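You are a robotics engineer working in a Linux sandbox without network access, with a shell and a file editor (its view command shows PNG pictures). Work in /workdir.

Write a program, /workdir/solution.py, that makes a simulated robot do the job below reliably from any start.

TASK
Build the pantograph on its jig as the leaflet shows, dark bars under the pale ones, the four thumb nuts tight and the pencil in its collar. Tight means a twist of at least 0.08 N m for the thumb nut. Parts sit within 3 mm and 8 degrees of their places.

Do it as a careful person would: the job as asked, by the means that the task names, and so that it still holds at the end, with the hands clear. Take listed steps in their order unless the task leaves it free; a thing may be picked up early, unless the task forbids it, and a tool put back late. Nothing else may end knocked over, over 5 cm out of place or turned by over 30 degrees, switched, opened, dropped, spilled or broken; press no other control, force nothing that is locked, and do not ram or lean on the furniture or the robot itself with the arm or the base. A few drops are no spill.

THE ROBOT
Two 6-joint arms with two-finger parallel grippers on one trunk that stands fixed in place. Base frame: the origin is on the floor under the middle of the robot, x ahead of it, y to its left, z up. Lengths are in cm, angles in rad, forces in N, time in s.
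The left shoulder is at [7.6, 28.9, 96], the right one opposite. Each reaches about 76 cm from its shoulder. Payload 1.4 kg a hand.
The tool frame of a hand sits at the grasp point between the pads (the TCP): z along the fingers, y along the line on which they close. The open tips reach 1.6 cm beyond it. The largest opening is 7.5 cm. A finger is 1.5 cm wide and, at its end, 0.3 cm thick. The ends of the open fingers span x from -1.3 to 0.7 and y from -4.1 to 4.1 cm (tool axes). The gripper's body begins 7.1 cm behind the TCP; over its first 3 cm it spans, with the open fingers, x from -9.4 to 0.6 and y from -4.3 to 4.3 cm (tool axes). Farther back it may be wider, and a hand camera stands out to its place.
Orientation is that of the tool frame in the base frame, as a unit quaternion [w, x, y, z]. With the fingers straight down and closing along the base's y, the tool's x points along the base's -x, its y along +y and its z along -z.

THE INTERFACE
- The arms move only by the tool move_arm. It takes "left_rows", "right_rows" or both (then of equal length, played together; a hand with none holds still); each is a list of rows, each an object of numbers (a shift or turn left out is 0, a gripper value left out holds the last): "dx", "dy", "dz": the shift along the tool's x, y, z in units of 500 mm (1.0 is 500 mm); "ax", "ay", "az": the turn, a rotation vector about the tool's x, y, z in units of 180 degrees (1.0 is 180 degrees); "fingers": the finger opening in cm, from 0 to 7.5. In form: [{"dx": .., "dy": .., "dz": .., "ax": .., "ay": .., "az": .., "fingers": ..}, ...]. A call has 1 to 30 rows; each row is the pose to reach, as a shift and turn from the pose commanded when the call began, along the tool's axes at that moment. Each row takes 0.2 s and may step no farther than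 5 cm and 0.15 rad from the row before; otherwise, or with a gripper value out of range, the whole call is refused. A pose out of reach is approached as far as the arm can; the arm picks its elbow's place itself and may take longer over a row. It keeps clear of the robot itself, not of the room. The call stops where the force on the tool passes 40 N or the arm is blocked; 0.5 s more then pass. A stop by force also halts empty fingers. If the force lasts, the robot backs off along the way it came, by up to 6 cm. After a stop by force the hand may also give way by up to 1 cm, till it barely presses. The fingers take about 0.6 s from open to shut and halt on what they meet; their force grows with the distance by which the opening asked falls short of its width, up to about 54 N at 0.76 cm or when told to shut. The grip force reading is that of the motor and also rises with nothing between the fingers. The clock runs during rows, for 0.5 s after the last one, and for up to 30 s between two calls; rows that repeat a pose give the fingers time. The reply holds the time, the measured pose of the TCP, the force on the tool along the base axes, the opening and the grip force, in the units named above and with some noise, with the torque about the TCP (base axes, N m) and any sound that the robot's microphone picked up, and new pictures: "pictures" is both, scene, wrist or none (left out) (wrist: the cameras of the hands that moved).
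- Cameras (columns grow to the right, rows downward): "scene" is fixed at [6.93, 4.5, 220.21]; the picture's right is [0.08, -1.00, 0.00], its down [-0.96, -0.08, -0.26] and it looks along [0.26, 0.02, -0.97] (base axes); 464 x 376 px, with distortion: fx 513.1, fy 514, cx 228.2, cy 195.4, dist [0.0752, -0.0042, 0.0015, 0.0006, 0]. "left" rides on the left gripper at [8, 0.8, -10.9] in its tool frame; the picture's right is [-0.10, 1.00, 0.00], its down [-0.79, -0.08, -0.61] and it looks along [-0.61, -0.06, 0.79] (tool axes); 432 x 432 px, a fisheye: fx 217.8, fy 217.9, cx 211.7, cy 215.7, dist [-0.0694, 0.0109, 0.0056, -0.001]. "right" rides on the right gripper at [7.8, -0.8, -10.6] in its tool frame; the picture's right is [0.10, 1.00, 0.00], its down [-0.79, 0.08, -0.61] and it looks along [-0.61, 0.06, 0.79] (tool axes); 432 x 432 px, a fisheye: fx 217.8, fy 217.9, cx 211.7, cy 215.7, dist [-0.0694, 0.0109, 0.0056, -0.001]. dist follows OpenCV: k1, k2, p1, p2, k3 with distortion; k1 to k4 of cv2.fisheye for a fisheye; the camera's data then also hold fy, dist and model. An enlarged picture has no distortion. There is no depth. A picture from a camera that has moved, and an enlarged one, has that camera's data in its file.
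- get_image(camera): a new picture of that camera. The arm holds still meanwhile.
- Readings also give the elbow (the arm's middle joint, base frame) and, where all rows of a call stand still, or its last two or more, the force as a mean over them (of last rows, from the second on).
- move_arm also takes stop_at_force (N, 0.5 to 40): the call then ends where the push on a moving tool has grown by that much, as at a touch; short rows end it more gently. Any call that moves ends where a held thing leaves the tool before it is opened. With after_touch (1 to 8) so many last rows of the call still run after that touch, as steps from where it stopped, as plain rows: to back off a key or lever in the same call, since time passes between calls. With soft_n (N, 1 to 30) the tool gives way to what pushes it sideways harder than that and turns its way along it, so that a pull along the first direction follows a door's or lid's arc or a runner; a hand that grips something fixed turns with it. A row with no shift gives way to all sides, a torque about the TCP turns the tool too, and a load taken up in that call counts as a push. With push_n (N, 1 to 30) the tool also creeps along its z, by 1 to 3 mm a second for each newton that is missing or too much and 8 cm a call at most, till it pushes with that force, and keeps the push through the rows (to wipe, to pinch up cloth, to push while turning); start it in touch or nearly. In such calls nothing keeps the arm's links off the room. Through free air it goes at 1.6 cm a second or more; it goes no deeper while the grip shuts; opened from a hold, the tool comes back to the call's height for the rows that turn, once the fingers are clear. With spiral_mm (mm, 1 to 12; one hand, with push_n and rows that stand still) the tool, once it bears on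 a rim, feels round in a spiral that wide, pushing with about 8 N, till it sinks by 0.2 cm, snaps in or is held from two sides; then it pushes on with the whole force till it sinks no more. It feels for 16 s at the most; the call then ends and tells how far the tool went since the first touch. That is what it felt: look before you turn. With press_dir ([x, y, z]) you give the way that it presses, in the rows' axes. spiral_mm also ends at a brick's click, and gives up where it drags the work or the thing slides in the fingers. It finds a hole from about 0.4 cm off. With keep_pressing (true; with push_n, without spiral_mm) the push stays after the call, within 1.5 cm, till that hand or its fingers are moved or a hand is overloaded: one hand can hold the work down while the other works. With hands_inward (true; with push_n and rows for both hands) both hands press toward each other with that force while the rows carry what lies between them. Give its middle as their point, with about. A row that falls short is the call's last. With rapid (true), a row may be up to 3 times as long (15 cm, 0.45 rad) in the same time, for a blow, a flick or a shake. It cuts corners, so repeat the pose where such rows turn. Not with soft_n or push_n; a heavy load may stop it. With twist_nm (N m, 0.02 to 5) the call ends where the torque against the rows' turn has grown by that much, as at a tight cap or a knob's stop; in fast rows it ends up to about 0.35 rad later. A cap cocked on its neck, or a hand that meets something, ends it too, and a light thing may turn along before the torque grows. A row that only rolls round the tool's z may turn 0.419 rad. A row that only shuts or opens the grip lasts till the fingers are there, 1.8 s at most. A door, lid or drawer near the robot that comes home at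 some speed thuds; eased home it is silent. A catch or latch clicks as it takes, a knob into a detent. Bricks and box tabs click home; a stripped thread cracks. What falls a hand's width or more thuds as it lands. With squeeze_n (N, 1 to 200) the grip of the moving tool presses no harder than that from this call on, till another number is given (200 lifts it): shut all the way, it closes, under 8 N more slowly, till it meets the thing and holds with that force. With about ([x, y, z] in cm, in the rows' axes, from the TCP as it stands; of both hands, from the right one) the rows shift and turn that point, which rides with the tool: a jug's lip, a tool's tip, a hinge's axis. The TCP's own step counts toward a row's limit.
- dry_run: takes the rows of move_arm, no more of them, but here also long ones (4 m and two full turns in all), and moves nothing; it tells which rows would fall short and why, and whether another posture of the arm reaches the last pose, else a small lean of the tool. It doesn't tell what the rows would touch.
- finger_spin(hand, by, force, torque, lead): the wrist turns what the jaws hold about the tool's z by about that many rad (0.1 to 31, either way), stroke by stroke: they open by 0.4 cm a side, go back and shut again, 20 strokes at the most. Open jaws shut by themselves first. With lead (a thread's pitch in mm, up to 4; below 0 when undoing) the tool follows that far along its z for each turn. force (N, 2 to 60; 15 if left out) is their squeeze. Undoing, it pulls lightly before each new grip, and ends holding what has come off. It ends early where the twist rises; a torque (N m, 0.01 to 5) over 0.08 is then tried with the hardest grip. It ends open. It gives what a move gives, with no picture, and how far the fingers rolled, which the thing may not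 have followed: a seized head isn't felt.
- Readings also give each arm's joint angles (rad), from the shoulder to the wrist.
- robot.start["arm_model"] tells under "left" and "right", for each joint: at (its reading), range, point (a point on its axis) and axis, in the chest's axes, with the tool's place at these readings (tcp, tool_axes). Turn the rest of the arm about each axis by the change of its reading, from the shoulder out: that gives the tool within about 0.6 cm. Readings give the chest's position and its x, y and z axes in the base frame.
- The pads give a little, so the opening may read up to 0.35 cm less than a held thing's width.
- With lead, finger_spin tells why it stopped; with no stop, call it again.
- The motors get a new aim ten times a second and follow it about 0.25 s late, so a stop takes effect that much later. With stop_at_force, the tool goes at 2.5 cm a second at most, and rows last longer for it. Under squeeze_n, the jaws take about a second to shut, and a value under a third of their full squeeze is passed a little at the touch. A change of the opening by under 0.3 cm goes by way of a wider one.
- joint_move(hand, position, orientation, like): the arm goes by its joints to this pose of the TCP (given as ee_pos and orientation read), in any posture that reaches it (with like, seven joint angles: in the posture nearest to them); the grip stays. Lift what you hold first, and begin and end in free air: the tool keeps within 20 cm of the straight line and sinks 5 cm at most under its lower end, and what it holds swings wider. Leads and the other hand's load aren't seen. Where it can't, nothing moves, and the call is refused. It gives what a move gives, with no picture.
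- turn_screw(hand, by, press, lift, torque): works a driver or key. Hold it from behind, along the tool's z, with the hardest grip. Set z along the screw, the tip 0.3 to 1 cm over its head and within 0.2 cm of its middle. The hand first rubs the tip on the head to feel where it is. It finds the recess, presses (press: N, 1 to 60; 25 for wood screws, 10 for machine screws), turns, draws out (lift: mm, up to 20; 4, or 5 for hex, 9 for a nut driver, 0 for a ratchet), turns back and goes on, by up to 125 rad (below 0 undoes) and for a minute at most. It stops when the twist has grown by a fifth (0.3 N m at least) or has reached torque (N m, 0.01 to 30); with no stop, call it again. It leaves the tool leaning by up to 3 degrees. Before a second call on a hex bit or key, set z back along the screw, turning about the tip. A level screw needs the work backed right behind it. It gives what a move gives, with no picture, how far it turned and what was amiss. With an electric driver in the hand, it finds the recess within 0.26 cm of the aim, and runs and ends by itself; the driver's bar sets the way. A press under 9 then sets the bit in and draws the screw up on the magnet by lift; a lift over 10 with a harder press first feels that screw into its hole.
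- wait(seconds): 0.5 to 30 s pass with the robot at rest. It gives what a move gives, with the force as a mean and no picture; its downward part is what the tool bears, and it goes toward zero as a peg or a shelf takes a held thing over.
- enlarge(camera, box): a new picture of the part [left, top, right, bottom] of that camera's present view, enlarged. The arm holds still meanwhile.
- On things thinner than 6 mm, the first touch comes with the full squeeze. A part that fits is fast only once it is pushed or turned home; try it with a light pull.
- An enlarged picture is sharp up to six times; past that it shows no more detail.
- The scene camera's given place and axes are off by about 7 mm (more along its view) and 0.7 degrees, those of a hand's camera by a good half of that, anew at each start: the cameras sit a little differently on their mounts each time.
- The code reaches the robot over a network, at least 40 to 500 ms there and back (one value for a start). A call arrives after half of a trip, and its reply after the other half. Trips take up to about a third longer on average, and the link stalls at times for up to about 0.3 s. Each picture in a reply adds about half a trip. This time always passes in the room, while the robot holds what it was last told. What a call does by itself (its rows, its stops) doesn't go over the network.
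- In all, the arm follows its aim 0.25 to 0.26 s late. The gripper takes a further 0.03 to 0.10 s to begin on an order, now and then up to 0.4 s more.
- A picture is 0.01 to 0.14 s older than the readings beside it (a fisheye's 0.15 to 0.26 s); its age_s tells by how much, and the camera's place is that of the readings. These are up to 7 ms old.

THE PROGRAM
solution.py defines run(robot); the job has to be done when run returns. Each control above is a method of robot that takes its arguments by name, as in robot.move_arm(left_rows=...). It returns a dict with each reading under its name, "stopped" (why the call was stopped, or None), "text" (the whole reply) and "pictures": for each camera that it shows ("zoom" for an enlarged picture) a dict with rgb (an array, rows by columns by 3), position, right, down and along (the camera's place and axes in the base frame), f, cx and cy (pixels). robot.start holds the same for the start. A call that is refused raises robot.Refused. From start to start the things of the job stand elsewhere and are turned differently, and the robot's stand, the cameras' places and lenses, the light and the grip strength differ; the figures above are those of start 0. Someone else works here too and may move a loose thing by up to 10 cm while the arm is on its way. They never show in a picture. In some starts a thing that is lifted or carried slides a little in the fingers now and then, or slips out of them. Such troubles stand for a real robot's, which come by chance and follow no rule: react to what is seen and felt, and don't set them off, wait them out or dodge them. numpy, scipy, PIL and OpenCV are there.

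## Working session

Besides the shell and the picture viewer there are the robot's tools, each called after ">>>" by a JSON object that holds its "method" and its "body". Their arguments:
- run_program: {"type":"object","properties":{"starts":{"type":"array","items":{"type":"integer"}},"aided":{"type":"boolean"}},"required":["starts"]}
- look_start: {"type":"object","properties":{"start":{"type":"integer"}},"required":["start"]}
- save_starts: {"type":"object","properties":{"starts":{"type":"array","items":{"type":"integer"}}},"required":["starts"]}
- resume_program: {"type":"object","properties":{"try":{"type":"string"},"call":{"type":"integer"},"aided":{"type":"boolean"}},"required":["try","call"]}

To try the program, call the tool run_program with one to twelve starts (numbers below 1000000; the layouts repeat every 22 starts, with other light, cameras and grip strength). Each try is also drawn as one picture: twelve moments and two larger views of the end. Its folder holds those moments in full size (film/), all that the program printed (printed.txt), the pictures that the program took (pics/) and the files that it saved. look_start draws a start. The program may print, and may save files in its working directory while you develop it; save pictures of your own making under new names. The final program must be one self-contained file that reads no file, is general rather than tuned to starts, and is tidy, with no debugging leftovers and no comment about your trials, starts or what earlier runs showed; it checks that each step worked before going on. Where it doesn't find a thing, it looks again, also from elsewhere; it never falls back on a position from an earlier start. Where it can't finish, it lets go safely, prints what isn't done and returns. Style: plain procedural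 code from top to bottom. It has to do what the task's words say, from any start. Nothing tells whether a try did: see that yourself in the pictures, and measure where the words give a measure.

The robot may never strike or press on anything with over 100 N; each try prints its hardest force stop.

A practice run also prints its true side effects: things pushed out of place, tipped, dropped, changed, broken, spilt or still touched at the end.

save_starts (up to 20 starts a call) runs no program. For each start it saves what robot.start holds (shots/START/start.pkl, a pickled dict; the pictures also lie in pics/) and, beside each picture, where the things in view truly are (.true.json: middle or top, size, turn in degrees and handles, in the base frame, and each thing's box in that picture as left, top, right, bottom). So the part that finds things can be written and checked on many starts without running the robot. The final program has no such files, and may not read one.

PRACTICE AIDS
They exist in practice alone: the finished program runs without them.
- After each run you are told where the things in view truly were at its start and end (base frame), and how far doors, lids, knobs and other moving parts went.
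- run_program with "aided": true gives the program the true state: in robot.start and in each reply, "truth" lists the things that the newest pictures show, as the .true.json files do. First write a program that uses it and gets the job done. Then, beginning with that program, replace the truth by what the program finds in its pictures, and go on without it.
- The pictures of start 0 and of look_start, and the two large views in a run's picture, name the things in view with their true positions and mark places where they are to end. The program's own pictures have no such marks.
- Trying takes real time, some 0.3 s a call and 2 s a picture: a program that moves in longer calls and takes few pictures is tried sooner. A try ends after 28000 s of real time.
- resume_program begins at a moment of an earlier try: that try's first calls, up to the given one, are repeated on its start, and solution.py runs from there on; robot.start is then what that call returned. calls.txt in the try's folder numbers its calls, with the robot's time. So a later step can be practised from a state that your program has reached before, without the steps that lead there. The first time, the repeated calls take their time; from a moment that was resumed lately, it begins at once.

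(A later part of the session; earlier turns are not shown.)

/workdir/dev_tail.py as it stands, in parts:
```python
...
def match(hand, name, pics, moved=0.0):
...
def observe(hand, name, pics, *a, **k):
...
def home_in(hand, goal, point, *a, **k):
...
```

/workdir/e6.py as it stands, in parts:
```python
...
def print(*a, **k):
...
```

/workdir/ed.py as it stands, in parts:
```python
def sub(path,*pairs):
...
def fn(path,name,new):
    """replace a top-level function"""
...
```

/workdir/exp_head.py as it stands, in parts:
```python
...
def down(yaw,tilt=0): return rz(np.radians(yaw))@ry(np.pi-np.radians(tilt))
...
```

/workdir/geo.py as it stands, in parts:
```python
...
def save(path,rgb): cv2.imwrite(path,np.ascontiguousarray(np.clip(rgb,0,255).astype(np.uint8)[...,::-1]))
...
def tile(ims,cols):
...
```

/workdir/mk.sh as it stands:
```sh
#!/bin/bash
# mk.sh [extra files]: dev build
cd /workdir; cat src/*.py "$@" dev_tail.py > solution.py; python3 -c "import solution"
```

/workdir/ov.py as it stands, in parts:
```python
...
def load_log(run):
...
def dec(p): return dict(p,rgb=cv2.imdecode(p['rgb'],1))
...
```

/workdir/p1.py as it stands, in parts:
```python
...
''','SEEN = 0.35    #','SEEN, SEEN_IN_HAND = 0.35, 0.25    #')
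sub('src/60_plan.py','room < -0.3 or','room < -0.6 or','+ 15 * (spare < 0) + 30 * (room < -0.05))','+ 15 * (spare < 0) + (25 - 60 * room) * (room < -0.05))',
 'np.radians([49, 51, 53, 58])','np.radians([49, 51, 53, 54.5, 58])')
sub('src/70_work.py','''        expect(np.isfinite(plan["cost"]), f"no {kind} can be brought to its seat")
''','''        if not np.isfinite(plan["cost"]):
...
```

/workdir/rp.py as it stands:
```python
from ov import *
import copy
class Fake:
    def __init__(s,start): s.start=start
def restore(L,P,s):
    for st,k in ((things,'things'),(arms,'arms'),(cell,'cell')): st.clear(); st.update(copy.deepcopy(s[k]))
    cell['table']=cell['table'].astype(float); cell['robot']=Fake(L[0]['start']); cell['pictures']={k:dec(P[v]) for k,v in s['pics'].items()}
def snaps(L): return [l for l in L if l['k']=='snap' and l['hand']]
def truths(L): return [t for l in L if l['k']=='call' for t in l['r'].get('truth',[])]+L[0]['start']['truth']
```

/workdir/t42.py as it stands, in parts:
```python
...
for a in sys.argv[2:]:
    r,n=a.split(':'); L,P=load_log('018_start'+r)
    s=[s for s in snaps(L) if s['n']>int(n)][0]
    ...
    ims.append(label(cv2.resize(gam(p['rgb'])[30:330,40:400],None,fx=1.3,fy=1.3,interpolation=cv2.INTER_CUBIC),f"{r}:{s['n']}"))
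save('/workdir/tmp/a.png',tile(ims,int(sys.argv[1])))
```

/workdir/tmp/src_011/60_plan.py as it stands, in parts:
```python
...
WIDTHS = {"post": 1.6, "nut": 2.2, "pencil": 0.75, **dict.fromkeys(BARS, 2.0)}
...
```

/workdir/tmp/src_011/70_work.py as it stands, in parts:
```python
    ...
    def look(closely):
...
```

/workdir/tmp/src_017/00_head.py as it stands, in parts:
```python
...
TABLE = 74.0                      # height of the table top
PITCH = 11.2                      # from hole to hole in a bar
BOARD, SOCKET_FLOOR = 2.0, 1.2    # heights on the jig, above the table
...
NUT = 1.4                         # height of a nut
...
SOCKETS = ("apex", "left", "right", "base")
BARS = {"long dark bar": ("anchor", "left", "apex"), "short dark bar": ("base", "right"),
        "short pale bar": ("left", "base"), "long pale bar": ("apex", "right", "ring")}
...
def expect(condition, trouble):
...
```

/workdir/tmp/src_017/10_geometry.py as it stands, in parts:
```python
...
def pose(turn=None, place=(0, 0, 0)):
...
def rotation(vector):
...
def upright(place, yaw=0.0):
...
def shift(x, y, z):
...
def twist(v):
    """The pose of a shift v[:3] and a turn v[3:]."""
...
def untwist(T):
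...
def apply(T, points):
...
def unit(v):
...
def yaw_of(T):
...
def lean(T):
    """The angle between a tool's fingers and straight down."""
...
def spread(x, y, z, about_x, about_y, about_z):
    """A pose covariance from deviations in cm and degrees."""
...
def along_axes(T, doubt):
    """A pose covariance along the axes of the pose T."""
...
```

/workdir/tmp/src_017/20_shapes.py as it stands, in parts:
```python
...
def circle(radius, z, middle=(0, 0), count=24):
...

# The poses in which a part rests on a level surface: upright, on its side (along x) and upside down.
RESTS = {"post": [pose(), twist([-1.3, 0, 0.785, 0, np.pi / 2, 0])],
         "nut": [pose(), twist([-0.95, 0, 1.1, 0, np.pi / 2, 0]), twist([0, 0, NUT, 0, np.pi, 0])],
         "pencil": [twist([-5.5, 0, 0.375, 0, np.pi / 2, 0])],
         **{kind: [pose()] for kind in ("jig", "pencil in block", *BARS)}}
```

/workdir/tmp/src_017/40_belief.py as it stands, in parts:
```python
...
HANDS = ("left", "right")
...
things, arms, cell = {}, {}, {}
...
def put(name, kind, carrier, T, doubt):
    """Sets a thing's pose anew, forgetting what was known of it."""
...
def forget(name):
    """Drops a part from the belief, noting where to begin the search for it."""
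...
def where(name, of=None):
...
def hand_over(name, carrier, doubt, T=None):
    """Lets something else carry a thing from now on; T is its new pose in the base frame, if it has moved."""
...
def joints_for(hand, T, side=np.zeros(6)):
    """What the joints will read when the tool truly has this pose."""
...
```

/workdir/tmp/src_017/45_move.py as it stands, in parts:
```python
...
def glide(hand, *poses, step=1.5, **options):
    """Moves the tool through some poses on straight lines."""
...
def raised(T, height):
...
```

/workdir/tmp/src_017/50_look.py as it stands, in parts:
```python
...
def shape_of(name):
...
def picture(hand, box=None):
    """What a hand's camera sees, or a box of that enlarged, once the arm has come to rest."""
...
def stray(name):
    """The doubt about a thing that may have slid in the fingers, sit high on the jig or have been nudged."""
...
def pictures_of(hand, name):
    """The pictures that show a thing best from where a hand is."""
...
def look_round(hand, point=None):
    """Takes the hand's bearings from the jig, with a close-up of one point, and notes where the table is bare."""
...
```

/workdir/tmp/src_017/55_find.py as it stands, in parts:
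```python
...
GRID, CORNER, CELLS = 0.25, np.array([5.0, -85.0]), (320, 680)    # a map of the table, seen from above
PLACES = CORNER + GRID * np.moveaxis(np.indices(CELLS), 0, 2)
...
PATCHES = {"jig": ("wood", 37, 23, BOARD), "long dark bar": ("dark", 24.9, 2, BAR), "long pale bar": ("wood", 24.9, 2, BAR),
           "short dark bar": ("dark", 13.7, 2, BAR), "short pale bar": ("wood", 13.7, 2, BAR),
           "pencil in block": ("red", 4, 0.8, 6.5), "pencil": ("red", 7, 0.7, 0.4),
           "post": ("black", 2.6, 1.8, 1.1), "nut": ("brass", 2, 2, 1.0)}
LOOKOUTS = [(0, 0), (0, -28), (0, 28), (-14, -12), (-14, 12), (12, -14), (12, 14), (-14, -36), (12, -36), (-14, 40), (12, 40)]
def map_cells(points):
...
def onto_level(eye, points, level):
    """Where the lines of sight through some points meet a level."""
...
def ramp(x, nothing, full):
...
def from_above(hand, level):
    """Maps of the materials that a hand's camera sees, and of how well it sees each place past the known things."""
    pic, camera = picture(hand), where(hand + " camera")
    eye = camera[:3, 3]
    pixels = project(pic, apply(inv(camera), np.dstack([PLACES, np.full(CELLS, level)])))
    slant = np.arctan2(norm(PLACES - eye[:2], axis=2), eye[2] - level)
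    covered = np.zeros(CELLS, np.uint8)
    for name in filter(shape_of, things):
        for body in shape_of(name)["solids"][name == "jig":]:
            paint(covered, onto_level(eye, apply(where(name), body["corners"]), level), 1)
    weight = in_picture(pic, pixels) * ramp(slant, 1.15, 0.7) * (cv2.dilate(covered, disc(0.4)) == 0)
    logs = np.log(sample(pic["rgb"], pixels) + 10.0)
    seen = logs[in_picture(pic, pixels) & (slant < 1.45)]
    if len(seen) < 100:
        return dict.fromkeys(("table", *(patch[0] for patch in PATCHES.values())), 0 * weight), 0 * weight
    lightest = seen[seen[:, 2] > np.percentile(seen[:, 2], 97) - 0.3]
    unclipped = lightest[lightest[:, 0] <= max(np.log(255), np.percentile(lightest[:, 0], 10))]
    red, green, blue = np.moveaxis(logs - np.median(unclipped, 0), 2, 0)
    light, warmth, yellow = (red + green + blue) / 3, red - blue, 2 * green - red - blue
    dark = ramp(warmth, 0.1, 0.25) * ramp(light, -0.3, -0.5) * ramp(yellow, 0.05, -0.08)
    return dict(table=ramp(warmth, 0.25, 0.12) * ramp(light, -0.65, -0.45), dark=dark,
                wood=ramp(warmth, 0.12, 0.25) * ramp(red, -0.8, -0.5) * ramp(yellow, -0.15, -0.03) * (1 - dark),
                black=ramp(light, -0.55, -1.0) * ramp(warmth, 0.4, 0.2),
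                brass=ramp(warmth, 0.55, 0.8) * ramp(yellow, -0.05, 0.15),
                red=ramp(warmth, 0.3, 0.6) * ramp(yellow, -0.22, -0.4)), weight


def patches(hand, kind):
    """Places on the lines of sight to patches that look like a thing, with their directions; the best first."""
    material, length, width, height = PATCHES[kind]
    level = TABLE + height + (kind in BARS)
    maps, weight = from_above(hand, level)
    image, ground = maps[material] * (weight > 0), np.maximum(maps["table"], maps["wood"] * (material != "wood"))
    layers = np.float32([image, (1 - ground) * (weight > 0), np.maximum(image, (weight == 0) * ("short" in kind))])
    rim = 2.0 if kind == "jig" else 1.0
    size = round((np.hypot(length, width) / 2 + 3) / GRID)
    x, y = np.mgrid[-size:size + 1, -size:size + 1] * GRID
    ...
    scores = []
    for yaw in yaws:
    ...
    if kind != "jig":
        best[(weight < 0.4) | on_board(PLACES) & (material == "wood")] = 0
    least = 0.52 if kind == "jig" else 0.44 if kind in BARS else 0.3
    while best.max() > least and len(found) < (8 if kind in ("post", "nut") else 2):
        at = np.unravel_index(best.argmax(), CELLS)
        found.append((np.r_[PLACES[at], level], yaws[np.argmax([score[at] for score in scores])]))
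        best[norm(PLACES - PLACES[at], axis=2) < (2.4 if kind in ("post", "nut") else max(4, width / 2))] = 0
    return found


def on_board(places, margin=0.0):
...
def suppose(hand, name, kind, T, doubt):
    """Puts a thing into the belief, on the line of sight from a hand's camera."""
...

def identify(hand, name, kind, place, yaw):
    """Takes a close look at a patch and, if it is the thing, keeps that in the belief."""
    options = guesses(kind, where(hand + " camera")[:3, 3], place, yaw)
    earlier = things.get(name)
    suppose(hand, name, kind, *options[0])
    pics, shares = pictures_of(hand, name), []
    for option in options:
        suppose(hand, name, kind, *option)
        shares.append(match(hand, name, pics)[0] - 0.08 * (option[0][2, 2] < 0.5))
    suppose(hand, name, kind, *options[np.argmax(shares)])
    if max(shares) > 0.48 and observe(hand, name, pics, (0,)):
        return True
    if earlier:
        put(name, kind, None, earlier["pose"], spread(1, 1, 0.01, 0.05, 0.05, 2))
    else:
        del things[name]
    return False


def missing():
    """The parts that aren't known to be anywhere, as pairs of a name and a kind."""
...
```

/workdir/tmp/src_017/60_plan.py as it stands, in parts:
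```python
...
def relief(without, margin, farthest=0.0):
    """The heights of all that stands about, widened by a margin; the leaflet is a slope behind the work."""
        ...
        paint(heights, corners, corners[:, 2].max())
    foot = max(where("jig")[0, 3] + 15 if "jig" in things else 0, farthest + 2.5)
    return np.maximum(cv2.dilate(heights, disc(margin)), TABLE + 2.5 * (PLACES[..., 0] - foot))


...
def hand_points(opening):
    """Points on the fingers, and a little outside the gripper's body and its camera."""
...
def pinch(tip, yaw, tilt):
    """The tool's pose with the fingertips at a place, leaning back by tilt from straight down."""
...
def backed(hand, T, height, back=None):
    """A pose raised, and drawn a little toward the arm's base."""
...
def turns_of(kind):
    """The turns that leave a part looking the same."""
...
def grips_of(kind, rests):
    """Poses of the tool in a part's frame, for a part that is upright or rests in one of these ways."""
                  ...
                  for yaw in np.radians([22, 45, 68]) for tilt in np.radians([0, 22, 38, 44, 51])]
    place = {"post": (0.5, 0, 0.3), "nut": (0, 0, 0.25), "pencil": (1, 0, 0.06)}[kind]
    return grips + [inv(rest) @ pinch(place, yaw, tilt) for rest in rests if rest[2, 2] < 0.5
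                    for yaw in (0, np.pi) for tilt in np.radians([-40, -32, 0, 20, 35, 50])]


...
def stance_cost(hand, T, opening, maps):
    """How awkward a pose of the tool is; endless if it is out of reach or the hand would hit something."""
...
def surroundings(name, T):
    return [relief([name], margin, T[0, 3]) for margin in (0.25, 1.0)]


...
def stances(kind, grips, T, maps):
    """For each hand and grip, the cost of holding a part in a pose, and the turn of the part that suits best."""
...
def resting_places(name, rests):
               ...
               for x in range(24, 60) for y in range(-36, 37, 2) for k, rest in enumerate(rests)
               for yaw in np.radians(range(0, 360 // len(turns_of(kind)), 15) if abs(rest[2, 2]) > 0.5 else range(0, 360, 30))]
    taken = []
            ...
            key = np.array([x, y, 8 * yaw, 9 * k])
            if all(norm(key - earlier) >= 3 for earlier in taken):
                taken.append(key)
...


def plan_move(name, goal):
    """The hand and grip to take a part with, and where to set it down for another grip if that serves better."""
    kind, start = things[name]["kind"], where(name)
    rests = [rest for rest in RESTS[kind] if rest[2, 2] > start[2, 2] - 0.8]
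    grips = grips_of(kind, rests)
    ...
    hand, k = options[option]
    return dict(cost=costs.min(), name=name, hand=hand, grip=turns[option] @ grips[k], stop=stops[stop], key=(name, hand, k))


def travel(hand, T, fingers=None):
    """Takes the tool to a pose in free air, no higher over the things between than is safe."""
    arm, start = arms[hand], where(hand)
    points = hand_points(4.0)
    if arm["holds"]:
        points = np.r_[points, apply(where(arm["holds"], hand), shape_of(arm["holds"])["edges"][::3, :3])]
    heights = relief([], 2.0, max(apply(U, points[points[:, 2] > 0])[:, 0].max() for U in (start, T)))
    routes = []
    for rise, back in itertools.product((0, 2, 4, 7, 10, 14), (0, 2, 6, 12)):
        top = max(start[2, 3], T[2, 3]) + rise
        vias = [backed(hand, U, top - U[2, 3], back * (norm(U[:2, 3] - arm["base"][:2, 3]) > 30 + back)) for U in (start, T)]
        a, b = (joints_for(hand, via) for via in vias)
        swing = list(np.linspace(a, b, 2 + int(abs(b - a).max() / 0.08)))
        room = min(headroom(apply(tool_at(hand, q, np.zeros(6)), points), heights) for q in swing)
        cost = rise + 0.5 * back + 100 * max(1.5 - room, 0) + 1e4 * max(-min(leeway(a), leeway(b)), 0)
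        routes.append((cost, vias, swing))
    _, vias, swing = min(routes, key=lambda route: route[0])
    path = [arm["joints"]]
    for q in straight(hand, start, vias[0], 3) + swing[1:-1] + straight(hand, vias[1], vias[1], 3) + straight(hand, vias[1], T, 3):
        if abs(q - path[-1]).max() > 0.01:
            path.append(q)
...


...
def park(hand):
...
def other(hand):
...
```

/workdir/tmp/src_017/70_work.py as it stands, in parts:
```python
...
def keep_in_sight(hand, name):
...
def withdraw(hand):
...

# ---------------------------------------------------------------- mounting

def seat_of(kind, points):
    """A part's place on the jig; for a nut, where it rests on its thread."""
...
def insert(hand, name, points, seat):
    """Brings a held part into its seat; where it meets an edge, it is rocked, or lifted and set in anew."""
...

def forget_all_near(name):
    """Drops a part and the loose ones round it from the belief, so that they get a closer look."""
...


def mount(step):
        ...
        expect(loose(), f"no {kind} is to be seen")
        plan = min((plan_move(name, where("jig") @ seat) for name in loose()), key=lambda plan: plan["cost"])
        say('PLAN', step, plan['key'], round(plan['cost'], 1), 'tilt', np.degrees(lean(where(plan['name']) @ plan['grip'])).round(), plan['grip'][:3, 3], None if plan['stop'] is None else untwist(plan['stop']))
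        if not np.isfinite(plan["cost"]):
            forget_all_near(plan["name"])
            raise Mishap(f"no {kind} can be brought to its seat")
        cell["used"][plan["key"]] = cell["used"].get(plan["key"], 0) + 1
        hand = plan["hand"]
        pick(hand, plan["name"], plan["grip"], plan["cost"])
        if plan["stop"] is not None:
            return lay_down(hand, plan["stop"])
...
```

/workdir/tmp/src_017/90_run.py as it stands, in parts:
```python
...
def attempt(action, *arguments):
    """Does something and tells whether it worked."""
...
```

```bash
cd /workdir && cat > t44.py <<'E'
# t44.py run:call:name:point ... plan from the snap
from rp import *
for a in sys.argv[1:]:
    r,n,name,pt=a.split(':'); L,P=load_log(r if 'start' in r else '018_start'+r); name=name.replace('_',' ')
    s=[l for l in L if l['k']=='snap' and l['n']<=int(n)][-1]; restore(L,P,s); kind=things[name]['kind']
    goal=where('jig')@seat_of(kind,BARS.get(kind,(pt,))); t=time.time(); p=plan_move(name,goal); T=where(name)
    rests=RESTS[kind]; g=grips_of(kind,rests); c=stances(kind,g,T,surroundings(name,T))[0]
    print(a,'axis',T[:3,2].round(2),'cost',round(p['cost'],1),p['key'],None if p['stop'] is None else untwist(p['stop']).round(1),f'{time.time()-t:.0f}s','start',[(HANDS[i//len(g)][0],int(i%len(g)),round(float(c[i]),1)) for i in np.argsort(c)[:5]])
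E
python3 t44.py 106:321:post_1:base 93:922:pencil:ring 92:312:post_2:base 108:271:short_dark_bar: 97:275:long_dark_bar:
```

```text
106:321:post_1:base axis [0.06 1.   0.  ] cost inf ('post 1', 'left', 0) None 0s start [('l', 0, inf), ('l', 1, inf), ('l', 2, inf), ('l', 3, inf), ('l', 4, inf)]
93:922:pencil:ring axis [ 0.97 -0.24 -0.  ] cost inf ('pencil', 'left', 0) None 0s start [('l', 0, inf), ('l', 1, inf), ('l', 2, inf), ('l', 3, inf), ('l', 4, inf)]
92:312:post_2:base axis [-0.97 -0.25  0.  ] cost 27.8 ('post 2', 'right', 40) [27.   5.3 74.8  1.2  1.2 -1.2] 4s start [('r', 40, 1.2), ('r', 41, 1.3), ('l', 0, inf), ('l', 1, inf), ('l', 4, inf)]
108:271:short_dark_bar: axis [-0.    0.01  1.  ] cost inf ('short dark bar', 'left', 0) None 0s start [('l', 0, inf), ('l', 1, inf), ('l', 2, inf), ('l', 3, inf), ('l', 4, inf)]
97:275:long_dark_bar: axis [-0.  0.  1.] cost inf ('long dark bar', 'left', 0) None 0s start [('l', 0, inf), ('l', 1, inf), ('l', 2, inf), ('l', 3, inf), ('l', 4, inf)]
```

```bash
cd /workdir && cat ed.py && cat > tmp/ed1.py <<'E'
import sys; sys.path.insert(0,'/workdir')
from ed import *
sub('src/20_shapes.py','''# The poses in which a part rests on a level surface: upright, on its side (along x) and upside down.''','''# The poses in which a part rests on a level surface: upright, on its side (along x), aslant and upside down.''',
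'''twist([-0.95, 0, 1.1, 0, np.pi / 2, 0]), twist([0, 0, NUT, 0, np.pi, 0])],''','''twist([-0.95, 0, 1.1, 0, np.pi / 2, 0]), twist([-0.8, 0, 0.587, 0, 0.995, 0]),
                 twist([0, 0, NUT, 0, np.pi, 0])],''',
'''twist([-5.5, 0, 0.375, 0, np.pi / 2, 0])''','''twist([-4.8, 0, 0.375, 0, np.pi / 2, 0])''')
sub('src/55_find.py','''"nut": ("brass", 2, 2, 1.0)}''','''"nut": ("brass", 2, 2, 1.0), "eyelet": ("eyelet", 1, 1, 3.0)}''',
'''                brass=ramp(warmth, 0.55, 0.8) * ramp(yellow, -0.05, 0.15),
''','''                brass=ramp(warmth, 0.55, 0.8) * ramp(yellow, -0.05, 0.15),
                eyelet=ramp(cv2.blur(blue, (15, 15)) - blue, 0.05, 0.35) * ramp(warmth, 0.4, 0.6),
''',
'''    least = 0.52 if kind == "jig" else 0.44 if kind in BARS else 0.3
    while best.max() > least and len(found) < (8 if kind in ("post", "nut") else 2):''','''    least = 0.52 if kind == "jig" else 0.44 if kind in BARS else 0.3
    while best.max() > least and len(found) < (8 if length < 3 else 2):''',
'''(2.4 if kind in ("post", "nut") else max(4, width / 2))] = 0
    return found
''','''(2.4 if length < 3 else max(4, width / 2))] = 0
    if "pale" in kind and len(cell["mounted"]) > len(SOCKETS):
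        # On the board a pale bar shows by its eyelets alone.
        for (a, _), (b, _) in itertools.combinations(patches(hand, "eyelet"), 2):
            if abs(norm(b - a) / (length - 2.5) - 1) < 0.15 and on_board(np.array([a, b])).any():
                found.append(((a + b) / 2, np.arctan2(*(b - a)[1::-1])))
    return found
''')
fn('src/55_find.py','guesses','''def bedded(kind, eye, place, yaw):
    """Yields the poses, along a line of sight, in which a long part would lie on what is under it."""
    _, length, _, height = PATCHES[kind]
    heights, steps, slopes = relief([], 0.3), np.linspace(-0.5, 0.5, 51) * length, np.linspace(-0.5, 0.5, 51)
    for level in TABLE + np.arange(0, 5, 0.5):
        foot = onto_level(eye, place, level + height)
        under = heights[map_cells(foot + np.outer(steps, [np.cos(yaw), np.sin(yaw), 0]))]
        bed, slope = min(zip((under - np.outer(slopes, steps)).max(1), slopes))
        if abs(bed - level) < 0.3:
            yield upright([*foot[:2], bed], yaw) @ pose(rotation([0, -np.arctan(slope), 0])) @ RESTS[kind][0]


def guesses(kind, eye, place, yaw):
    """The poses that a thing may have if it makes a patch at a place, each with its doubt and its handicap."""
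    height = PATCHES[kind][3]
    yaws = (yaw, yaw + np.pi) if kind in ("jig", "long pale bar", "pencil") else (yaw,)
    level = [upright(place - [0, 0, height], yaw) for yaw in yaws]
    if kind == "jig":
        return [(T, spread(50, 50, 0.01, 0.05, 0.05, 5), 0) for T in level]
    if kind in BARS:
        fallen = [T for yaw in yaws for T in bedded(kind, eye, place, yaw) if T[2, 3] > TABLE + 0.3]
        return [(T, spread(50, 50, 1, 1, 1, 3), 0) for T in level] + [(T, spread(50, 50, 0.7, 3, 4, 4), 0.02) for T in fallen]
    if kind == "pencil":
        return [(T, along_axes(T, spread(50, 50, 0.02, 0.2, 0.2, 10) + abs(T[2, 2]) * spread(0, 0, 0.4, 6, 6, 0)), 0)
                for yaw in yaws for T in bedded(kind, eye, place, yaw)]
    ground = TABLE + BOARD * on_board(onto_level(eye, place, TABLE + BOARD + height))
    foot = onto_level(eye, place, ground + height) - [0, 0, height]
    poses = []
    for rest in RESTS[kind]:
        turns = range(0, 360, 30) if abs(rest[2, 2]) < 0.9 else (0, 30, 60) if kind == "post" else (0,)
        poses += [upright(foot, yaw + np.radians(turn)) @ rest for turn in turns]
    return [(T, along_axes(T, spread(50, 50, 0.02, 0.2, 0.2, 10)), 0.08 * (abs(T[2, 2]) < 0.9) - 0.03 * (T[2, 2] < -0.9))
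            for T in poses]
''')
fn('src/55_find.py','identify','''def identify(hand, name, kind, place, yaw):
    """Takes a close look at a patch and, if it is the thing, keeps that in the belief."""
    earlier, pics, fits = things.get(name), None, []
    for T, doubt, handicap in guesses(kind, where(hand + " camera")[:3, 3], place, yaw):
        suppose(hand, name, kind, T, doubt)
        pics = pics or pictures_of(hand, name)
        fits.append((match(hand, name, pics)[0] - handicap, T, doubt))
    share, T, doubt = max(fits, key=lambda option: option[0], default=(0, None, None))
    if share > 0.48:
        suppose(hand, name, kind, T, doubt)
        if observe(hand, name, pics, (0,)):
            return True
    things.pop(name, None)
    if earlier:
        put(name, kind, None, earlier["pose"], spread(1, 1, 0.01, 0.05, 0.05, 2))
    return False
''')
sub('src/60_plan.py','''farthest + 2.5)''','''farthest + 1.5)''',
'''    place = {"post": (0.5, 0, 0.3), "nut": (0, 0, 0.25), "pencil": (1, 0, 0.06)}[kind]
    return grips + [inv(rest) @ pinch(place, yaw, tilt) for rest in rests if rest[2, 2] < 0.5''','''    place = {"post": (0.5, 0, 0.3), "nut": (0, 0, 0.25), "pencil": (1.7, 0, 0.06)}[kind]
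    return grips + [inv(rest) @ pinch(place, yaw, tilt) for rest in rests if rest[2, 2] < 0.9''',
'''    return [relief([name], margin, T[0, 3]) for margin in (0.25, 1.0)]''','''    return [relief([name], margin, apply(T, shape_of(name)["edges"][:, :3])[:, 0].max()) for margin in (0.25, 1.0)]''',
'''if abs(rest[2, 2]) > 0.5 else range(0, 360, 30))]''','''if abs(rest[2, 2]) > 0.9 else range(0, 360, 30))]''',
'''if all(norm(key - earlier) >= 3 for earlier in taken):''','''if all(norm(key - earlier) >= np.clip(len(taken) / 6, 3, 9) for earlier in taken):''',
'''start[2, 2] - 0.8]''','''start[2, 2] - 0.4]''',
'''[points[:, 2] > 0])[:, 0].max() for U in (start, T)))''','''[points[:, 2] > 0])[:, 0].max() for U in (start, T)) + 1)''')
E
python3 tmp/ed1.py && python3 t44.py 106:94:post_1:apex 93:922:pencil:ring 92:312:post_2:base 93:662:nut_2:left 106:265:post_2:right
cat > t45.py <<'E'
# eyelet search offline
from rp import *
ims=[]
for a in sys.argv[1:]:
    r,n=a.split(':'); L,P=load_log('018_start'+r)
    for s in [s for s in snaps(L) if s['n']>int(n)][:4]:
        restore(L,P,s); hand=s['hand']; name=[n for n,k in missing() if k in BARS][0]
        lens=picture(hand); zs=[p for k,p in cell['pictures'].items()]
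        def close_up(*a): return []
        import lib; lib.close_up=close_up
        tr=[t for l in L if l['k']=='call' and int(n)+2<l['n']<int(n)+60 for t in l['r'].get('truth',[]) if name in t['name']][0]
        e=patches(hand,'eyelet'); c=patches(hand,name); out=[]
        for pl,y in c:
            if identify(hand,name,name,pl,y): T=where(name); out=(T[:3,3].round(1),np.degrees([yaw_of(T),np.pi-lean(T)]).round(),round(match(hand,name,[lens])[0],2)); break
        print(r,s['n'],name,len(e),len(c),out,tr['centre'],tr['yaw'],tr['tilt'])
        if len(ims)<99:
            things.pop(name,None); m,w=from_above(hand,77); j=map_cells(where('jig')[:3,3]); im=(m['eyelet']*(w>0))[max(j[0]-80,0):j[0]+80,j[1]-100:j[1]+100]
            ims.append(np.dstack([(im*255).astype(np.uint8)]*3))
save('/workdir/tmp/a.png',tile(ims,4))
E
python3 t45.py 90:467 95:357 99:367 97:246
```

```text
def sub(path,*pairs):
    s=open(path).read()
    for a,b in zip(pairs[::2],pairs[1::2]):
        assert s.count(a)==1,(s.count(a),a)
        s=s.replace(a,b)
    open(path,'w').write(s)
def fn(path,name,new):
    """replace a top-level function"""
    import re
    s=open(path).read(); m=re.search(r'^def '+name+r'\(.*?(?=^\n\n\S|\Z)',s,re.S|re.M); assert m,name
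    s=s[:m.start()]+(new.strip('\n')+'\n' if new else '')+s[m.end()+(0 if new else 2):]; open(path,'w').write(s)
106:94:post_1:apex axis [0.06 1.   0.  ] cost 16.3 ('post 1', 'right', 35) [32.   2.7 74.8 -1.2  1.2  1.2] 6s start [('r', 35, 2.6), ('l', 0, inf), ('l', 2, inf), ('l', 1, inf), ('l', 4, inf)]
93:922:pencil:ring axis [ 0.97 -0.24 -0.  ] cost inf ('pencil', 'left', 0) None 1s start [('l', 0, inf), ('l', 1, inf), ('l', 2, inf), ('l', 3, inf), ('l', 4, inf)]
92:312:post_2:base axis [-0.97 -0.25  0.  ] cost 6.5 ('post 2', 'right', 41) [ 30.  -12.   74.    0.    0.    0.3] 4s start [('r', 40, 1.2), ('r', 41, 1.3), ('l', 0, inf), ('l', 1, inf), ('l', 4, inf)]
93:662:nut_2:left axis [-0.  0. -1.] cost 9.6 ('nut 2', 'right', 54) [30.8 -0.5 75.1 -1.9  0.5  1.9] 22s start [('r', 58, 0.2), ('r', 52, 0.2), ('l', 52, 0.2), ('l', 58, 0.2), ('r', 57, 0.2)]
106:265:post_2:right axis [-0.62  0.78  0.  ] cost 11.5 ('post 2', 'right', 39) [33.6  7.1 74.8  1.6  0.9 -1.6] 2s start [('r', 39, 0.7), ('r', 40, 1.5), ('l', 0, inf), ('l', 1, inf), ('l', 4, inf)]
90 476 short pale bar 7 0 [] [52.5, -16.5, 77.9] 41.0 14
90 478 short pale bar 2 0 [] [52.5, -16.5, 77.9] 41.0 14
90 481 short pale bar 2 0 [] [52.5, -16.5, 77.9] 41.0 14
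90 484 short pale bar 1 0 [] [52.5, -16.5, 77.9] 41.0 14
95 367 long pale bar 4 2 [] [41.5, 13.1, 77.0] 30.0 0
95 371 long pale bar 1 0 [] [41.5, 13.1, 77.0] 30.0 0
95 374 long pale bar 7 1 (array([40.6, 13.1, 75.8]), array([30.,  0.]), np.float64(0.65)) [41.5, 13.1, 77.0] 30.0 0
95 379 long pale bar 1 0 [] [41.5, 13.1, 77.0] 30.0 0
99 376 short pale bar 8 1 (array([44.1, 18. , 75.9]), array([-26.,   0.]), np.float64(0.52)) [43.7, 18.1, 76.3] -26.0 0
99 379 short pale bar 0 0 [] [43.7, 18.1, 76.3] -26.0 0
99 382 short pale bar 8 1 [] [43.7, 18.1, 76.3] -26.0 0
99 385 short pale bar 8 0 [] [43.7, 18.1, 76.3] -26.0 0
97 259 long dark bar 4 1 (array([47. ,  7.1, 75.1]), array([136.,   0.]), np.float64(0.77)) [46.6, 7.3, 76.6] -43.0 17Traceback (most recent call last):
  File "/workdir/t45.py", line 7, in <module>
    restore(L,P,s); hand=s['hand']; name=[n for n,k in missing() if k in BARS][0]
                                         ~~~~~~~~~~~~~~~~~~~~~~~~~~~~~~~~~~~~~^^^
IndexError: list index out of range
```

View /workdir/tmp/a.png

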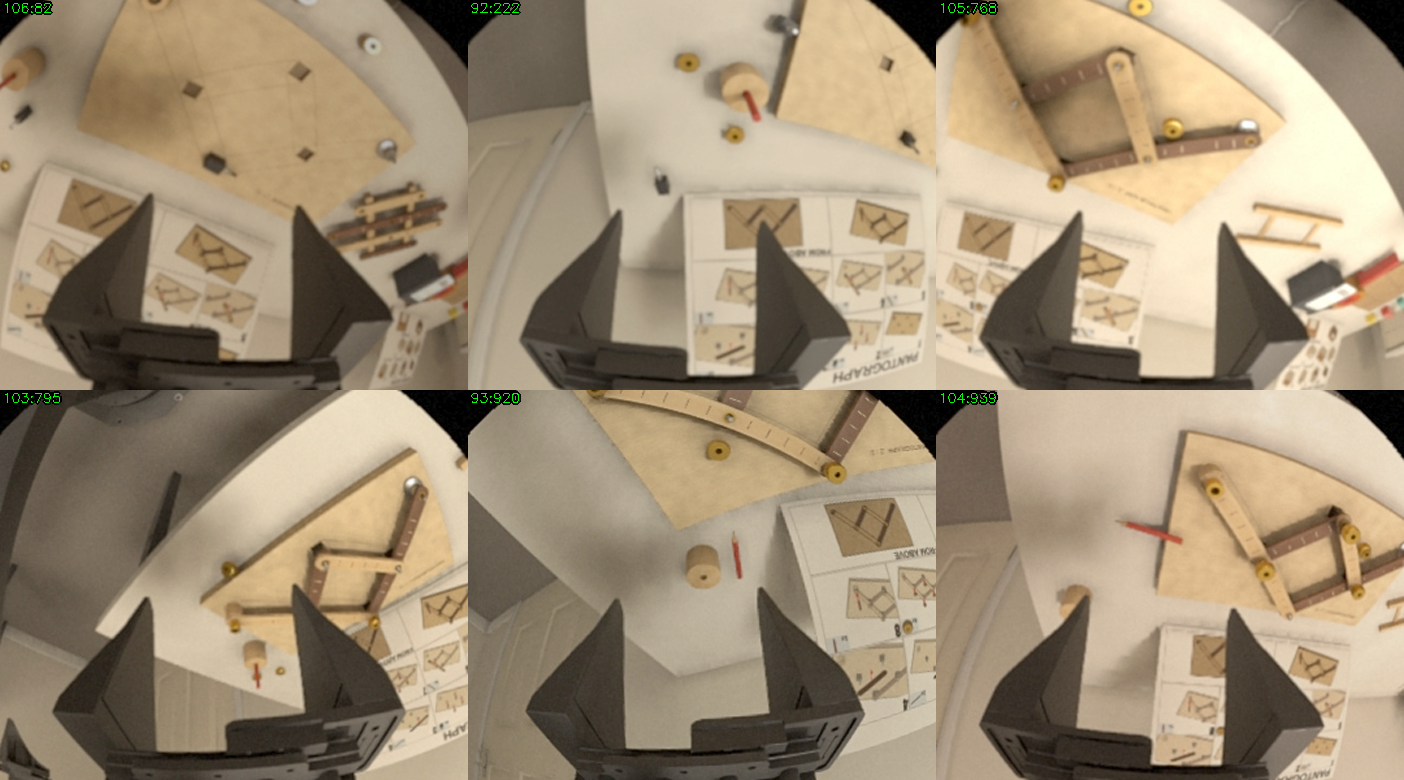

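```bash
cd /workdir && python3 - <<'E'
from ed import *
sub('t45.py',"name=[n for n,k in missing() if k in BARS][0]","name=([n for n,k in missing() if k in BARS]+[0])[0]\n        if not name: break",
"ims.append(np.dstack([(im*255).astype(np.uint8)]*3))","""m3=np.dstack([m['eyelet']*(w>0)]*2+[np.maximum(m['eyelet'],.4*(w<.4))]); m3=(m3*255).astype(np.uint8)
            for pl,_ in e: cv2.circle(m3,tuple(map(int,map_cells(pl)[::-1])),6,(255,0,0),1)
            ims.append(m3[max(j[0]-80,0):j[0]+80,j[1]-100:j[1]+100])""")
E
python3 t45.py 90:467 95:357 99:367 >/dev/null
```

```text
(no output)
```

View /workdir/tmp/a.png

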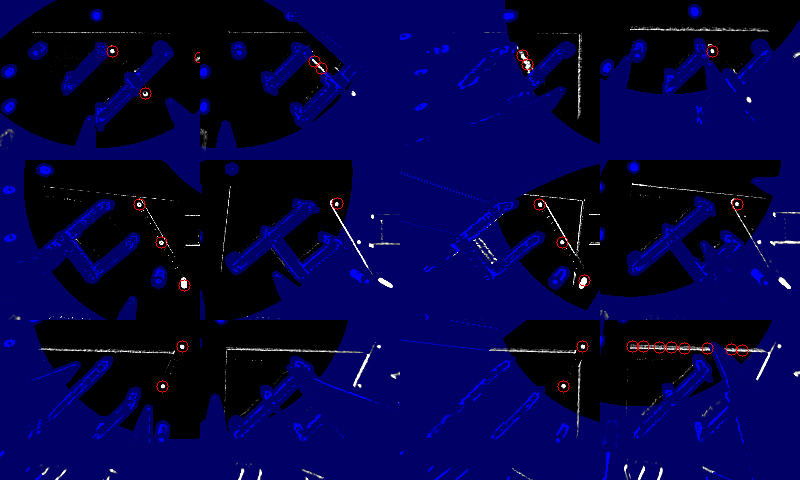

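```bash
cd /workdir && cat > tmp/ed1.py <<'E'
import sys; sys.path.insert(0,'/workdir')
from ed import *
sub('src/55_find.py','''("eyelet", 1, 1, 3.0)''','''("eyelet", 1, 1, 3.3)''',
'''        for (a, _), (b, _) in itertools.combinations(patches(hand, "eyelet"), 2):
            if abs(norm(b - a) / (length - 2.5) - 1) < 0.15 and on_board(np.array([a, b])).any():
                found.append(((a + b) / 2, np.arctan2(*(b - a)[1::-1])))
    return found
''','''        for (a, _), (b, _) in itertools.combinations(patches(hand, "eyelet"), 2):
            if abs(norm(b - a) / PITCH - 1) < 0.25 and on_board(np.array([a, b])).any():
                found += [(place, np.arctan2(*(b - a)[1::-1])) for place in ([a, b] if "long" in kind else [(a + b) / 2])]
    return found[:8]
''',
'''    if kind in BARS:
        fallen = [T for yaw in yaws for T in bedded(kind, eye, place, yaw) if T[2, 3] > TABLE + 0.3]
        return [(T, spread(50, 50, 1, 1, 1, 3), 0) for T in level] + [(T, spread(50, 50, 0.7, 3, 4, 4), 0.02) for T in fallen]
    if kind == "pencil":
        return [(T, along_axes(T, spread(50, 50, 0.02, 0.2, 0.2, 10) + abs(T[2, 2]) * spread(0, 0, 0.4, 6, 6, 0)), 0)
                for yaw in yaws for T in bedded(kind, eye, place, yaw)]
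''','''    if kind in BARS and not on_board(place):
        return [(T, spread(50, 50, 1, 1, 1, 3), 0) for T in level] + bedded(kind, eye, place, yaws, 0.5)
    if kind in BARS or kind == "pencil":
        return bedded(kind, eye, place, yaws, 0)
''')
fn('src/55_find.py','bedded','''def bedded(kind, eye, place, yaws, lowest):
    """Guesses, along a line of sight, of how a long part would lie on what is under it."""
    _, length, _, height = PATCHES[kind]
    heights, steps, slopes = relief([], 0), np.linspace(-0.5, 0.5, 51) * length, np.linspace(-0.5, 0.5, 51)
    found = []
    for level, yaw in itertools.product(TABLE + np.arange(lowest, 5, 0.5), yaws):
        foot = onto_level(eye, place, level + height)
        under = heights[map_cells(foot + np.outer(steps, [np.cos(yaw), np.sin(yaw), 0]))]
        bed, slope = min(zip((under - np.outer(slopes, steps)).max(1), slopes))
        T = upright([*foot[:2], bed], yaw) @ pose(rotation([0, -np.arctan(slope), 0])) @ RESTS[kind][0]
        if abs(bed - level) < 0.45:
            found.append((T, along_axes(T, spread(50, 50, 0.1, 1, 1, 6) + abs(slope) * spread(0, 0, 0.8, 8, 8, 0)), 0))
    return found
''')
E
python3 tmp/ed1.py; python3 t45.py 90:467 95:357 99:367 97:246 108:192 105:445 90:255 90:354 95:199 99:239
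cat > t46.py <<'E'
from rp import *
L,P=load_log('018_start93'); s=[l for l in L if l['k']=='snap' and l['n']<=922][-1]; restore(L,P,s)
T=where('pencil'); maps=surroundings('pencil',T); print(T.round(2),[ (n,where(n)[:3,3].round(1)) for n in things if n in('block','jig')])
for g in grips_of('pencil',RESTS['pencil'])[-12:]:
    U=min((T@t@g for t in turns_of('pencil')),key=lean); pts=apply(U,hand_points(2.15)); d=pts[:,2]-maps[0][map_cells(pts)]
    print(round(np.degrees(lean(U))),joints_for('left',U).round(2),d.min().round(2),pts[d.argmin()].round(1))
E
python3 t46.py
```

```text
90 476 short pale bar 7 1 (array([ 51.9, -17.4,  77.4]), array([41., 14.]), np.float64(0.57)) [52.5, -16.5, 77.9] 41.0 14
90 478 short pale bar 1 0 [] [52.5, -16.5, 77.9] 41.0 14
90 481 short pale bar 3 0 [] [52.5, -16.5, 77.9] 41.0 14
90 484 short pale bar 1 0 [] [52.5, -16.5, 77.9] 41.0 14
95 367 long pale bar 4 5 (array([40.5, 13.2, 76. ]), array([30.,  1.]), np.float64(0.51)) [41.5, 13.1, 77.0] 30.0 0
95 371 long pale bar 2 0 [] [41.5, 13.1, 77.0] 30.0 0
95 374 long pale bar 7 4 (array([40.6, 13.2, 76. ]), array([30.,  0.]), np.float64(0.68)) [41.5, 13.1, 77.0] 30.0 0
95 379 long pale bar 1 0 [] [41.5, 13.1, 77.0] 30.0 0
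99 376 short pale bar 7 1 (array([44.1, 18.1, 76. ]), array([-25.,   0.]), np.float64(0.49)) [43.7, 18.1, 76.3] -26.0 0
99 379 short pale bar 0 0 [] [43.7, 18.1, 76.3] -26.0 0
99 382 short pale bar 8 2 [] [43.7, 18.1, 76.3] -26.0 0
99 385 short pale bar 3 0 [] [43.7, 18.1, 76.3] -26.0 0
97 259 long dark bar 3 1 (array([47. ,  7.1, 76. ]), array([136.,   1.]), np.float64(0.55)) [46.6, 7.3, 76.6] -43.0 17
108 203 long dark bar 3 1 [] [45.6, 39.1, 76.6] -39.0 17
108 206 long dark bar 1 0 [] [45.6, 39.1, 76.6] -39.0 17
108 208 long dark bar 2 1 (array([44.9, 38.7, 76.1]), array([141.,   0.]), np.float64(0.68)) [45.6, 39.1, 76.6] -39.0 17
108 270 short dark bar 3 1 (array([48.5, 46.8, 73.8]), array([180.,   0.]), np.float64(0.68)) [39.5, 68.1, 75.7] -3.0 0
105 455 long pale bar 8 2 [] [48.3, 14.3, 75.9] -21.0 6
90 267 long dark bar 3 1 (array([51. ,  9.6, 75.2]), array([32.,  0.]), np.float64(0.53)) [51.4, 10.5, 75.7] 33.0 0
90 365 short dark bar 8 0 [] [46.2, 19.1, 75.7] 32.0 0
90 370 short dark bar 5 1 (array([46. , 18.6, 75.2]), array([32.,  0.]), np.float64(0.52)) [46.2, 19.1, 75.7] 32.0 0
95 211 long dark bar 6 1 (array([44. ,  7.2, 76. ]), array([153.,   2.]), np.float64(0.65)) [44.9, 7.1, 76.3] -28.0 0
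99 251 long dark bar 6 1 (array([58.5,  9.9, 76.1]), array([147.,   2.]), np.float64(0.59)) [58.1, 10.2, 76.3] -32.0 180
99 376 short pale bar 7 1 (array([44.1, 18.1, 76. ]), array([-25.,   0.]), np.float64(0.49)) [51.5, 30.3, 75.7] 14.0 0
99 379 short pale bar 0 0 [] [51.5, 30.3, 75.7] 14.0 0
99 382 short pale bar 8 2 [] [51.5, 30.3, 75.7] 14.0 0
[[-0.    0.24  0.97 61.26]
 [ 0.    0.97 -0.24 13.63]
 [-1.   -0.   -0.   74.37]
 [ 0.    0.    0.    1.  ]] [('jig', array([45.6, 26.5, 74. ])), ('block', array([64.8,  7.8, 74. ]))]
40 [-0.3   1.63  0.24  1.99  1.5  -0.06] -29.37 [86.6 11.4 78.8]
32 [-0.3   1.6   0.24  1.88  1.5  -0.06] -26.82 [85.9 11.6 81.3]
0 [-0.31  1.51  0.25  1.4   1.48 -0.07] -11.06 [78.5 14.7 81.4]
20 [-0.31  1.5   0.25  1.06  1.47 -0.08] -1.17 [65.4 10.3 76.8]
35 [-0.31  1.53  0.25  0.77  1.46 -0.08] -1.24 [65.5 10.3 76.7]
50 [-0.32  1.16  1.15 -0.03  1.45 -0.07] -1.43 [64.5 10.4 76.6]
40 [-0.32  1.13  1.36 -0.03  1.46  3.06] -2.23 [57.3 20.  73.8]
32 [-0.32  1.16  1.18  0.26  1.46  3.06] -1.5 [65.1 10.4 76.5]
0 [-0.31  1.51  0.25  1.41  1.49  3.07] -3.31 [77.  11.9 85.4]
20 [-0.31  1.51  0.24  1.76  1.5   3.07] -17.52 [82.3 10.5 84.4]
35 [-0.31  1.55  0.24  1.99  1.5   3.08] -26.59 [84.2 10.1 80.3]
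50 [-0.3   1.59  0.24  2.2   1.51  3.09] -32.33 [85.1  9.8 75.8]
```

```bash
cd /workdir && cat > tmp/ed1.py <<'E'
import sys; sys.path.insert(0,'/workdir')
from ed import *
sub('src/55_find.py','''            found.append((T, along_axes(T, spread(50, 50, 0.1, 1, 1, 6) + abs(slope) * spread(0, 0, 0.8, 8, 8, 0)), 0))''',
'''            doubt = spread(50, 50, 0.15 * width, 6, 1, 6) + abs(slope) * spread(0, 0, 0.8, 0, 8, 0)
            found.append((T, along_axes(RESTS[kind][0], doubt), 0))''','''    _, length, _, height = PATCHES[kind]
    heights, steps''','''    _, length, width, height = PATCHES[kind]
    heights, steps''')
sub('src/60_plan.py','''    return dict(cost=costs.min(), name=name, hand=hand, grip=turns[option] @ grips[k], stop=stops[stop], key=(name, hand, k))
''','''    return dict(cost=costs.min(), name=name, hand=hand, grip=turns[option] @ grips[k], stop=stops[stop],
                key=(name, hand, k), hemmed_in=np.isinf(at_start.min()))


def plan_drag(name):
    """The hand, its pose on top of a lying part (in that part's frame) and the way that leads into the open."""
    T, body = where(name), shape_of(name)["solids"][0]
    maps, outline = surroundings(name, T), apply(T, body["corners"])
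    expect(np.ptp(outline[:, 2]) < 2.3 or T[2, 2] < 0.99, name + " can't be reached")
    room = GRID * cv2.distanceTransform(np.uint8(maps[0] < outline[:, 2].min() + 0.8), cv2.DIST_L2, 3)
    far = np.min([norm(PLACES - arm["base"][:2, 3], axis=2) for arm in arms.values()], 0)
    worth = np.sqrt(np.minimum(room, 4)) - 0.05 * abs(far - 40)
    ways = sorted(circle(3.5, 0), key=lambda way: -sum(worth[map_cells(outline + k * way)].mean() for k in (0.3, 0.6, 1)))
    options = []
    for (rank, way), hand, aside in itertools.product(enumerate(ways[:5]), HANDS, (0, 0.3, 0.5)):
        tip = [*(outline.mean(0) + aside * WIDTHS[things[name]["kind"]] * unit(way))[:2], outline[:, 2].max()]
        for yaw, tilt in itertools.product(np.radians(range(0, 360, 20)), np.radians([0, 20, 35, 50])):
            cost = sum(stance_cost(hand, shift(*(k * way)) @ pinch(tip, yaw, tilt), 0, maps) for k in (0, 1))
            options.append((cost + rank + 10 * aside, hand, inv(T) @ pinch(tip, yaw, tilt), way))
    cost, *plan = min(options, key=lambda option: option[0])
    expect(cost < 50, name + " can't be reached")
    return plan
''')
sub('src/70_work.py','''# ---------------------------------------------------------------- mounting
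''','''def drag(name):
    """Slides a part that can't be gripped where it lies into the open, with the shut fingertips on top of it."""
    hand, touch, way = plan_drag(name)
    park(other(hand))
    travel(hand, backed(hand, where(name) @ touch, 6), 3)
    look_round(hand)
    keep_in_sight(hand, name)
    glide(hand, raised(where(name) @ touch, 2))
    keep_in_sight(hand, name)
    T = where(name) @ touch
    glide(hand, raised(T, 0.5), step=0.3, fingers=0)
    home_in(hand, raised(T, 0.5), (0, 0, 1.2), (0.18, 0.18, 0.2, 3, 3, 5), tries=3)
    glide(hand, raised(T, -0.6), shift(*way) @ raised(T, -0.6), step=0.4, touching=True)
    hand_over(name, None, stray(name), shift(*way) @ where(name))
    withdraw(hand)


# ---------------------------------------------------------------- mounting
''','''        plan = min((plan_move(name, where("jig") @ seat) for name in loose()), key=lambda plan: plan["cost"])
''','''        plans = [plan_move(name, where("jig") @ seat) for name in loose()]
        plan = min(plans, key=lambda plan: plan["cost"] - 20 * on_board(where(plan["name"])[:3, 3]))
''','''            forget_all_near(plan["name"])
''','''            if plan["hemmed_in"] and cell["used"][plan["key"]] > 1:
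                attempt(drag, plan["name"])
            forget_all_near(place)
''','''        cell["used"][plan["key"]] = cell["used"].get(plan["key"], 0) + 1
        hand = plan["hand"]
''','''''','''        if not np.isfinite(plan["cost"]):
''','''        cell["used"][plan["key"]] = cell["used"].get(plan["key"], 0) + 1
        hand, place = plan["hand"], where(plan["name"])[:3, 3]
        if not np.isfinite(plan["cost"]):
''')
fn('src/70_work.py','forget_all_near','''def forget_all_near(place):
    """Drops the loose parts round a place from the belief, the nearest last, so that they get a closer look."""
    loose = [(norm(where(name)[:3, 3] - place), name) for name, thing in things.items()
             if thing["kind"] in WIDTHS and thing["carrier"] is None]
    for distance, name in sorted(loose, reverse=True):
        if distance < 12:
            forget(name)
''')
sub('t45.py','''        def close_up(*a): return []
''','''        zz=[dec(P[k]) for k in P if 'zoom' in k and s['n']<int(k.split('_')[0])<=s['n']+1 and 'pale' not in name or r=='105' and k=='456_zoom']
        def close_up(*a): return zz
''')
E
python3 tmp/ed1.py; python3 t45.py 90:467 95:357 99:367 97:246 108:192 105:445 95:199 | grep -v ' 0 \[\]'
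cat > t46.py <<'E'
from rp import *
for r,n,name in (('93',922,'pencil'),('108',271,'short dark bar'),('106',321,'post 1'),('105',871,'nut 1'),('103',904,'nut 0')):
    L,P=load_log('018_start'+r); s=[l for l in L if l['k']=='snap' and l['n']<=n and name in l['things']][-1]; restore(L,P,s); t=time.time()
    try: h,g,w=plan_drag(name); print(r,h,w.round(1),np.degrees(lean(where(name)@g)).round(),(apply(where(name)@g,(0,0,1.6))-where(name)[:3,3]).round(1),round(time.time()-t,1))
    except Mishap as e: print(r,e)
E
python3 t46.py
```

```text
90 476 short pale bar 7 1 (array([ 51.9, -17.4,  77.4]), array([41., 15.]), np.float64(0.58)) [52.5, -16.5, 77.9] 41.0 14
95 367 long pale bar 4 5 [] [41.5, 13.1, 77.0] 30.0 0
95 374 long pale bar 7 4 (array([40.6, 13.1, 75.9]), array([30.,  1.]), np.float64(0.64)) [41.5, 13.1, 77.0] 30.0 0
99 376 short pale bar 7 1 (array([44.1, 18. , 75.9]), array([-26.,   2.]), np.float64(0.53)) [43.7, 18.1, 76.3] -26.0 0
99 382 short pale bar 8 2 (array([44.1, 17.9, 76. ]), array([-26.,   3.]), np.float64(0.5)) [43.7, 18.1, 76.3] -26.0 0
97 259 long dark bar 3 1 (array([46.8,  7.1, 76.3]), array([137.,  19.]), np.float64(0.65)) [46.6, 7.3, 76.6] -43.0 17
108 203 long dark bar 3 1 (array([44.8, 38.6, 76.2]), array([141.,  17.]), np.float64(0.69)) [45.6, 39.1, 76.6] -39.0 17
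108 208 long dark bar 2 1 (array([44.8, 38.6, 76.2]), array([141.,  16.]), np.float64(0.58)) [45.6, 39.1, 76.6] -39.0 17
108 270 short dark bar 3 1 (array([48.4, 46.7, 74. ]), array([-180.,    1.]), np.float64(0.68)) [39.5, 68.1, 75.7] -3.0 0
105 455 long pale bar 8 2 (array([49.7, 14.9, 75. ]), array([-21.,   5.]), np.float64(0.53)) [48.3, 14.3, 75.9] -21.0 6
95 211 long dark bar 6 1 (array([44. ,  7.1, 76.1]), array([153.,   1.]), np.float64(0.68)) [44.9, 7.1, 76.3] -28.0 0
93 left [-2.5  2.5  0. ] 35.0 [ 5.1 -1.3  0.7] 1.0
108 left [-1.8  3.1  0. ] 0.0 [-0.1 -0.   0.6] 0.9
106 left [-3.4 -0.9  0. ] 35.0 [0.4 1.  1.1] 1.1
105 left [-3.4 -0.9  0. ] 35.0 [ 0.3 -0.2 -0.2] 1.3
103 right [-3.5  0.   0. ] 0.0 [-0.1 -0.1  1.4] 1.6
```

```bash
cd /workdir && cat smoke.py | head -40; python3 t43.py $(ls runs | grep -E '^01[567]_') | tail -8; ./mk.sh && python3 smoke.py | tail -3
```

```text
# replays a logged run's replies for the first calls, to catch silly errors
import pickle,os,sys,cv2,runpy
L=pickle.load(open('/workdir/runs/016_start71/log.pkl','rb')); C=[l for l in L if l['k']=='call']
os.makedirs('/tmp/smoke',exist_ok=True); os.chdir('/tmp/smoke'); open('say.txt','w')
class Done(BaseException): pass
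class R:
    start=L[0]['start']; n=0
    class Refused(Exception): pass
    def __getattr__(s,name):
        def f(**kw):
            c=C[R.n]; R.n+=1
            if c['name']!=name or R.n>int((sys.argv+[70])[1]): raise Done
            return dict(c['r'],pictures={k.split('_')[1]:dict(p,rgb=cv2.imdecode(p['rgb'],1)) for k,p in c['pics'].items()})
        return f
try: runpy.run_path('/workdir/solution.py')['run'](R())
except Done: print('smoke ok after',R.n,'calls')
else: print(open('say.txt').read()[-700:])
smoke ok after 69 calls
Traceback (most recent call last):
  File "/workdir/t43.py", line 5, in <module>
    L,P=load_log(r); tr={}
        ~~~~~~~~^^^
  File "/workdir/ov.py", line 5, in load_log
    L=pickle.load(open(f'/workdir/runs/{run}/log.pkl','rb')); P={}
                  ~~~~^^^^^^^^^^^^^^^^^^^^^^^^^^^^^^^^^^^^^
FileNotFoundError: [Errno 2] No such file or directory: '/workdir/runs/017_start103/log.pkl'
```

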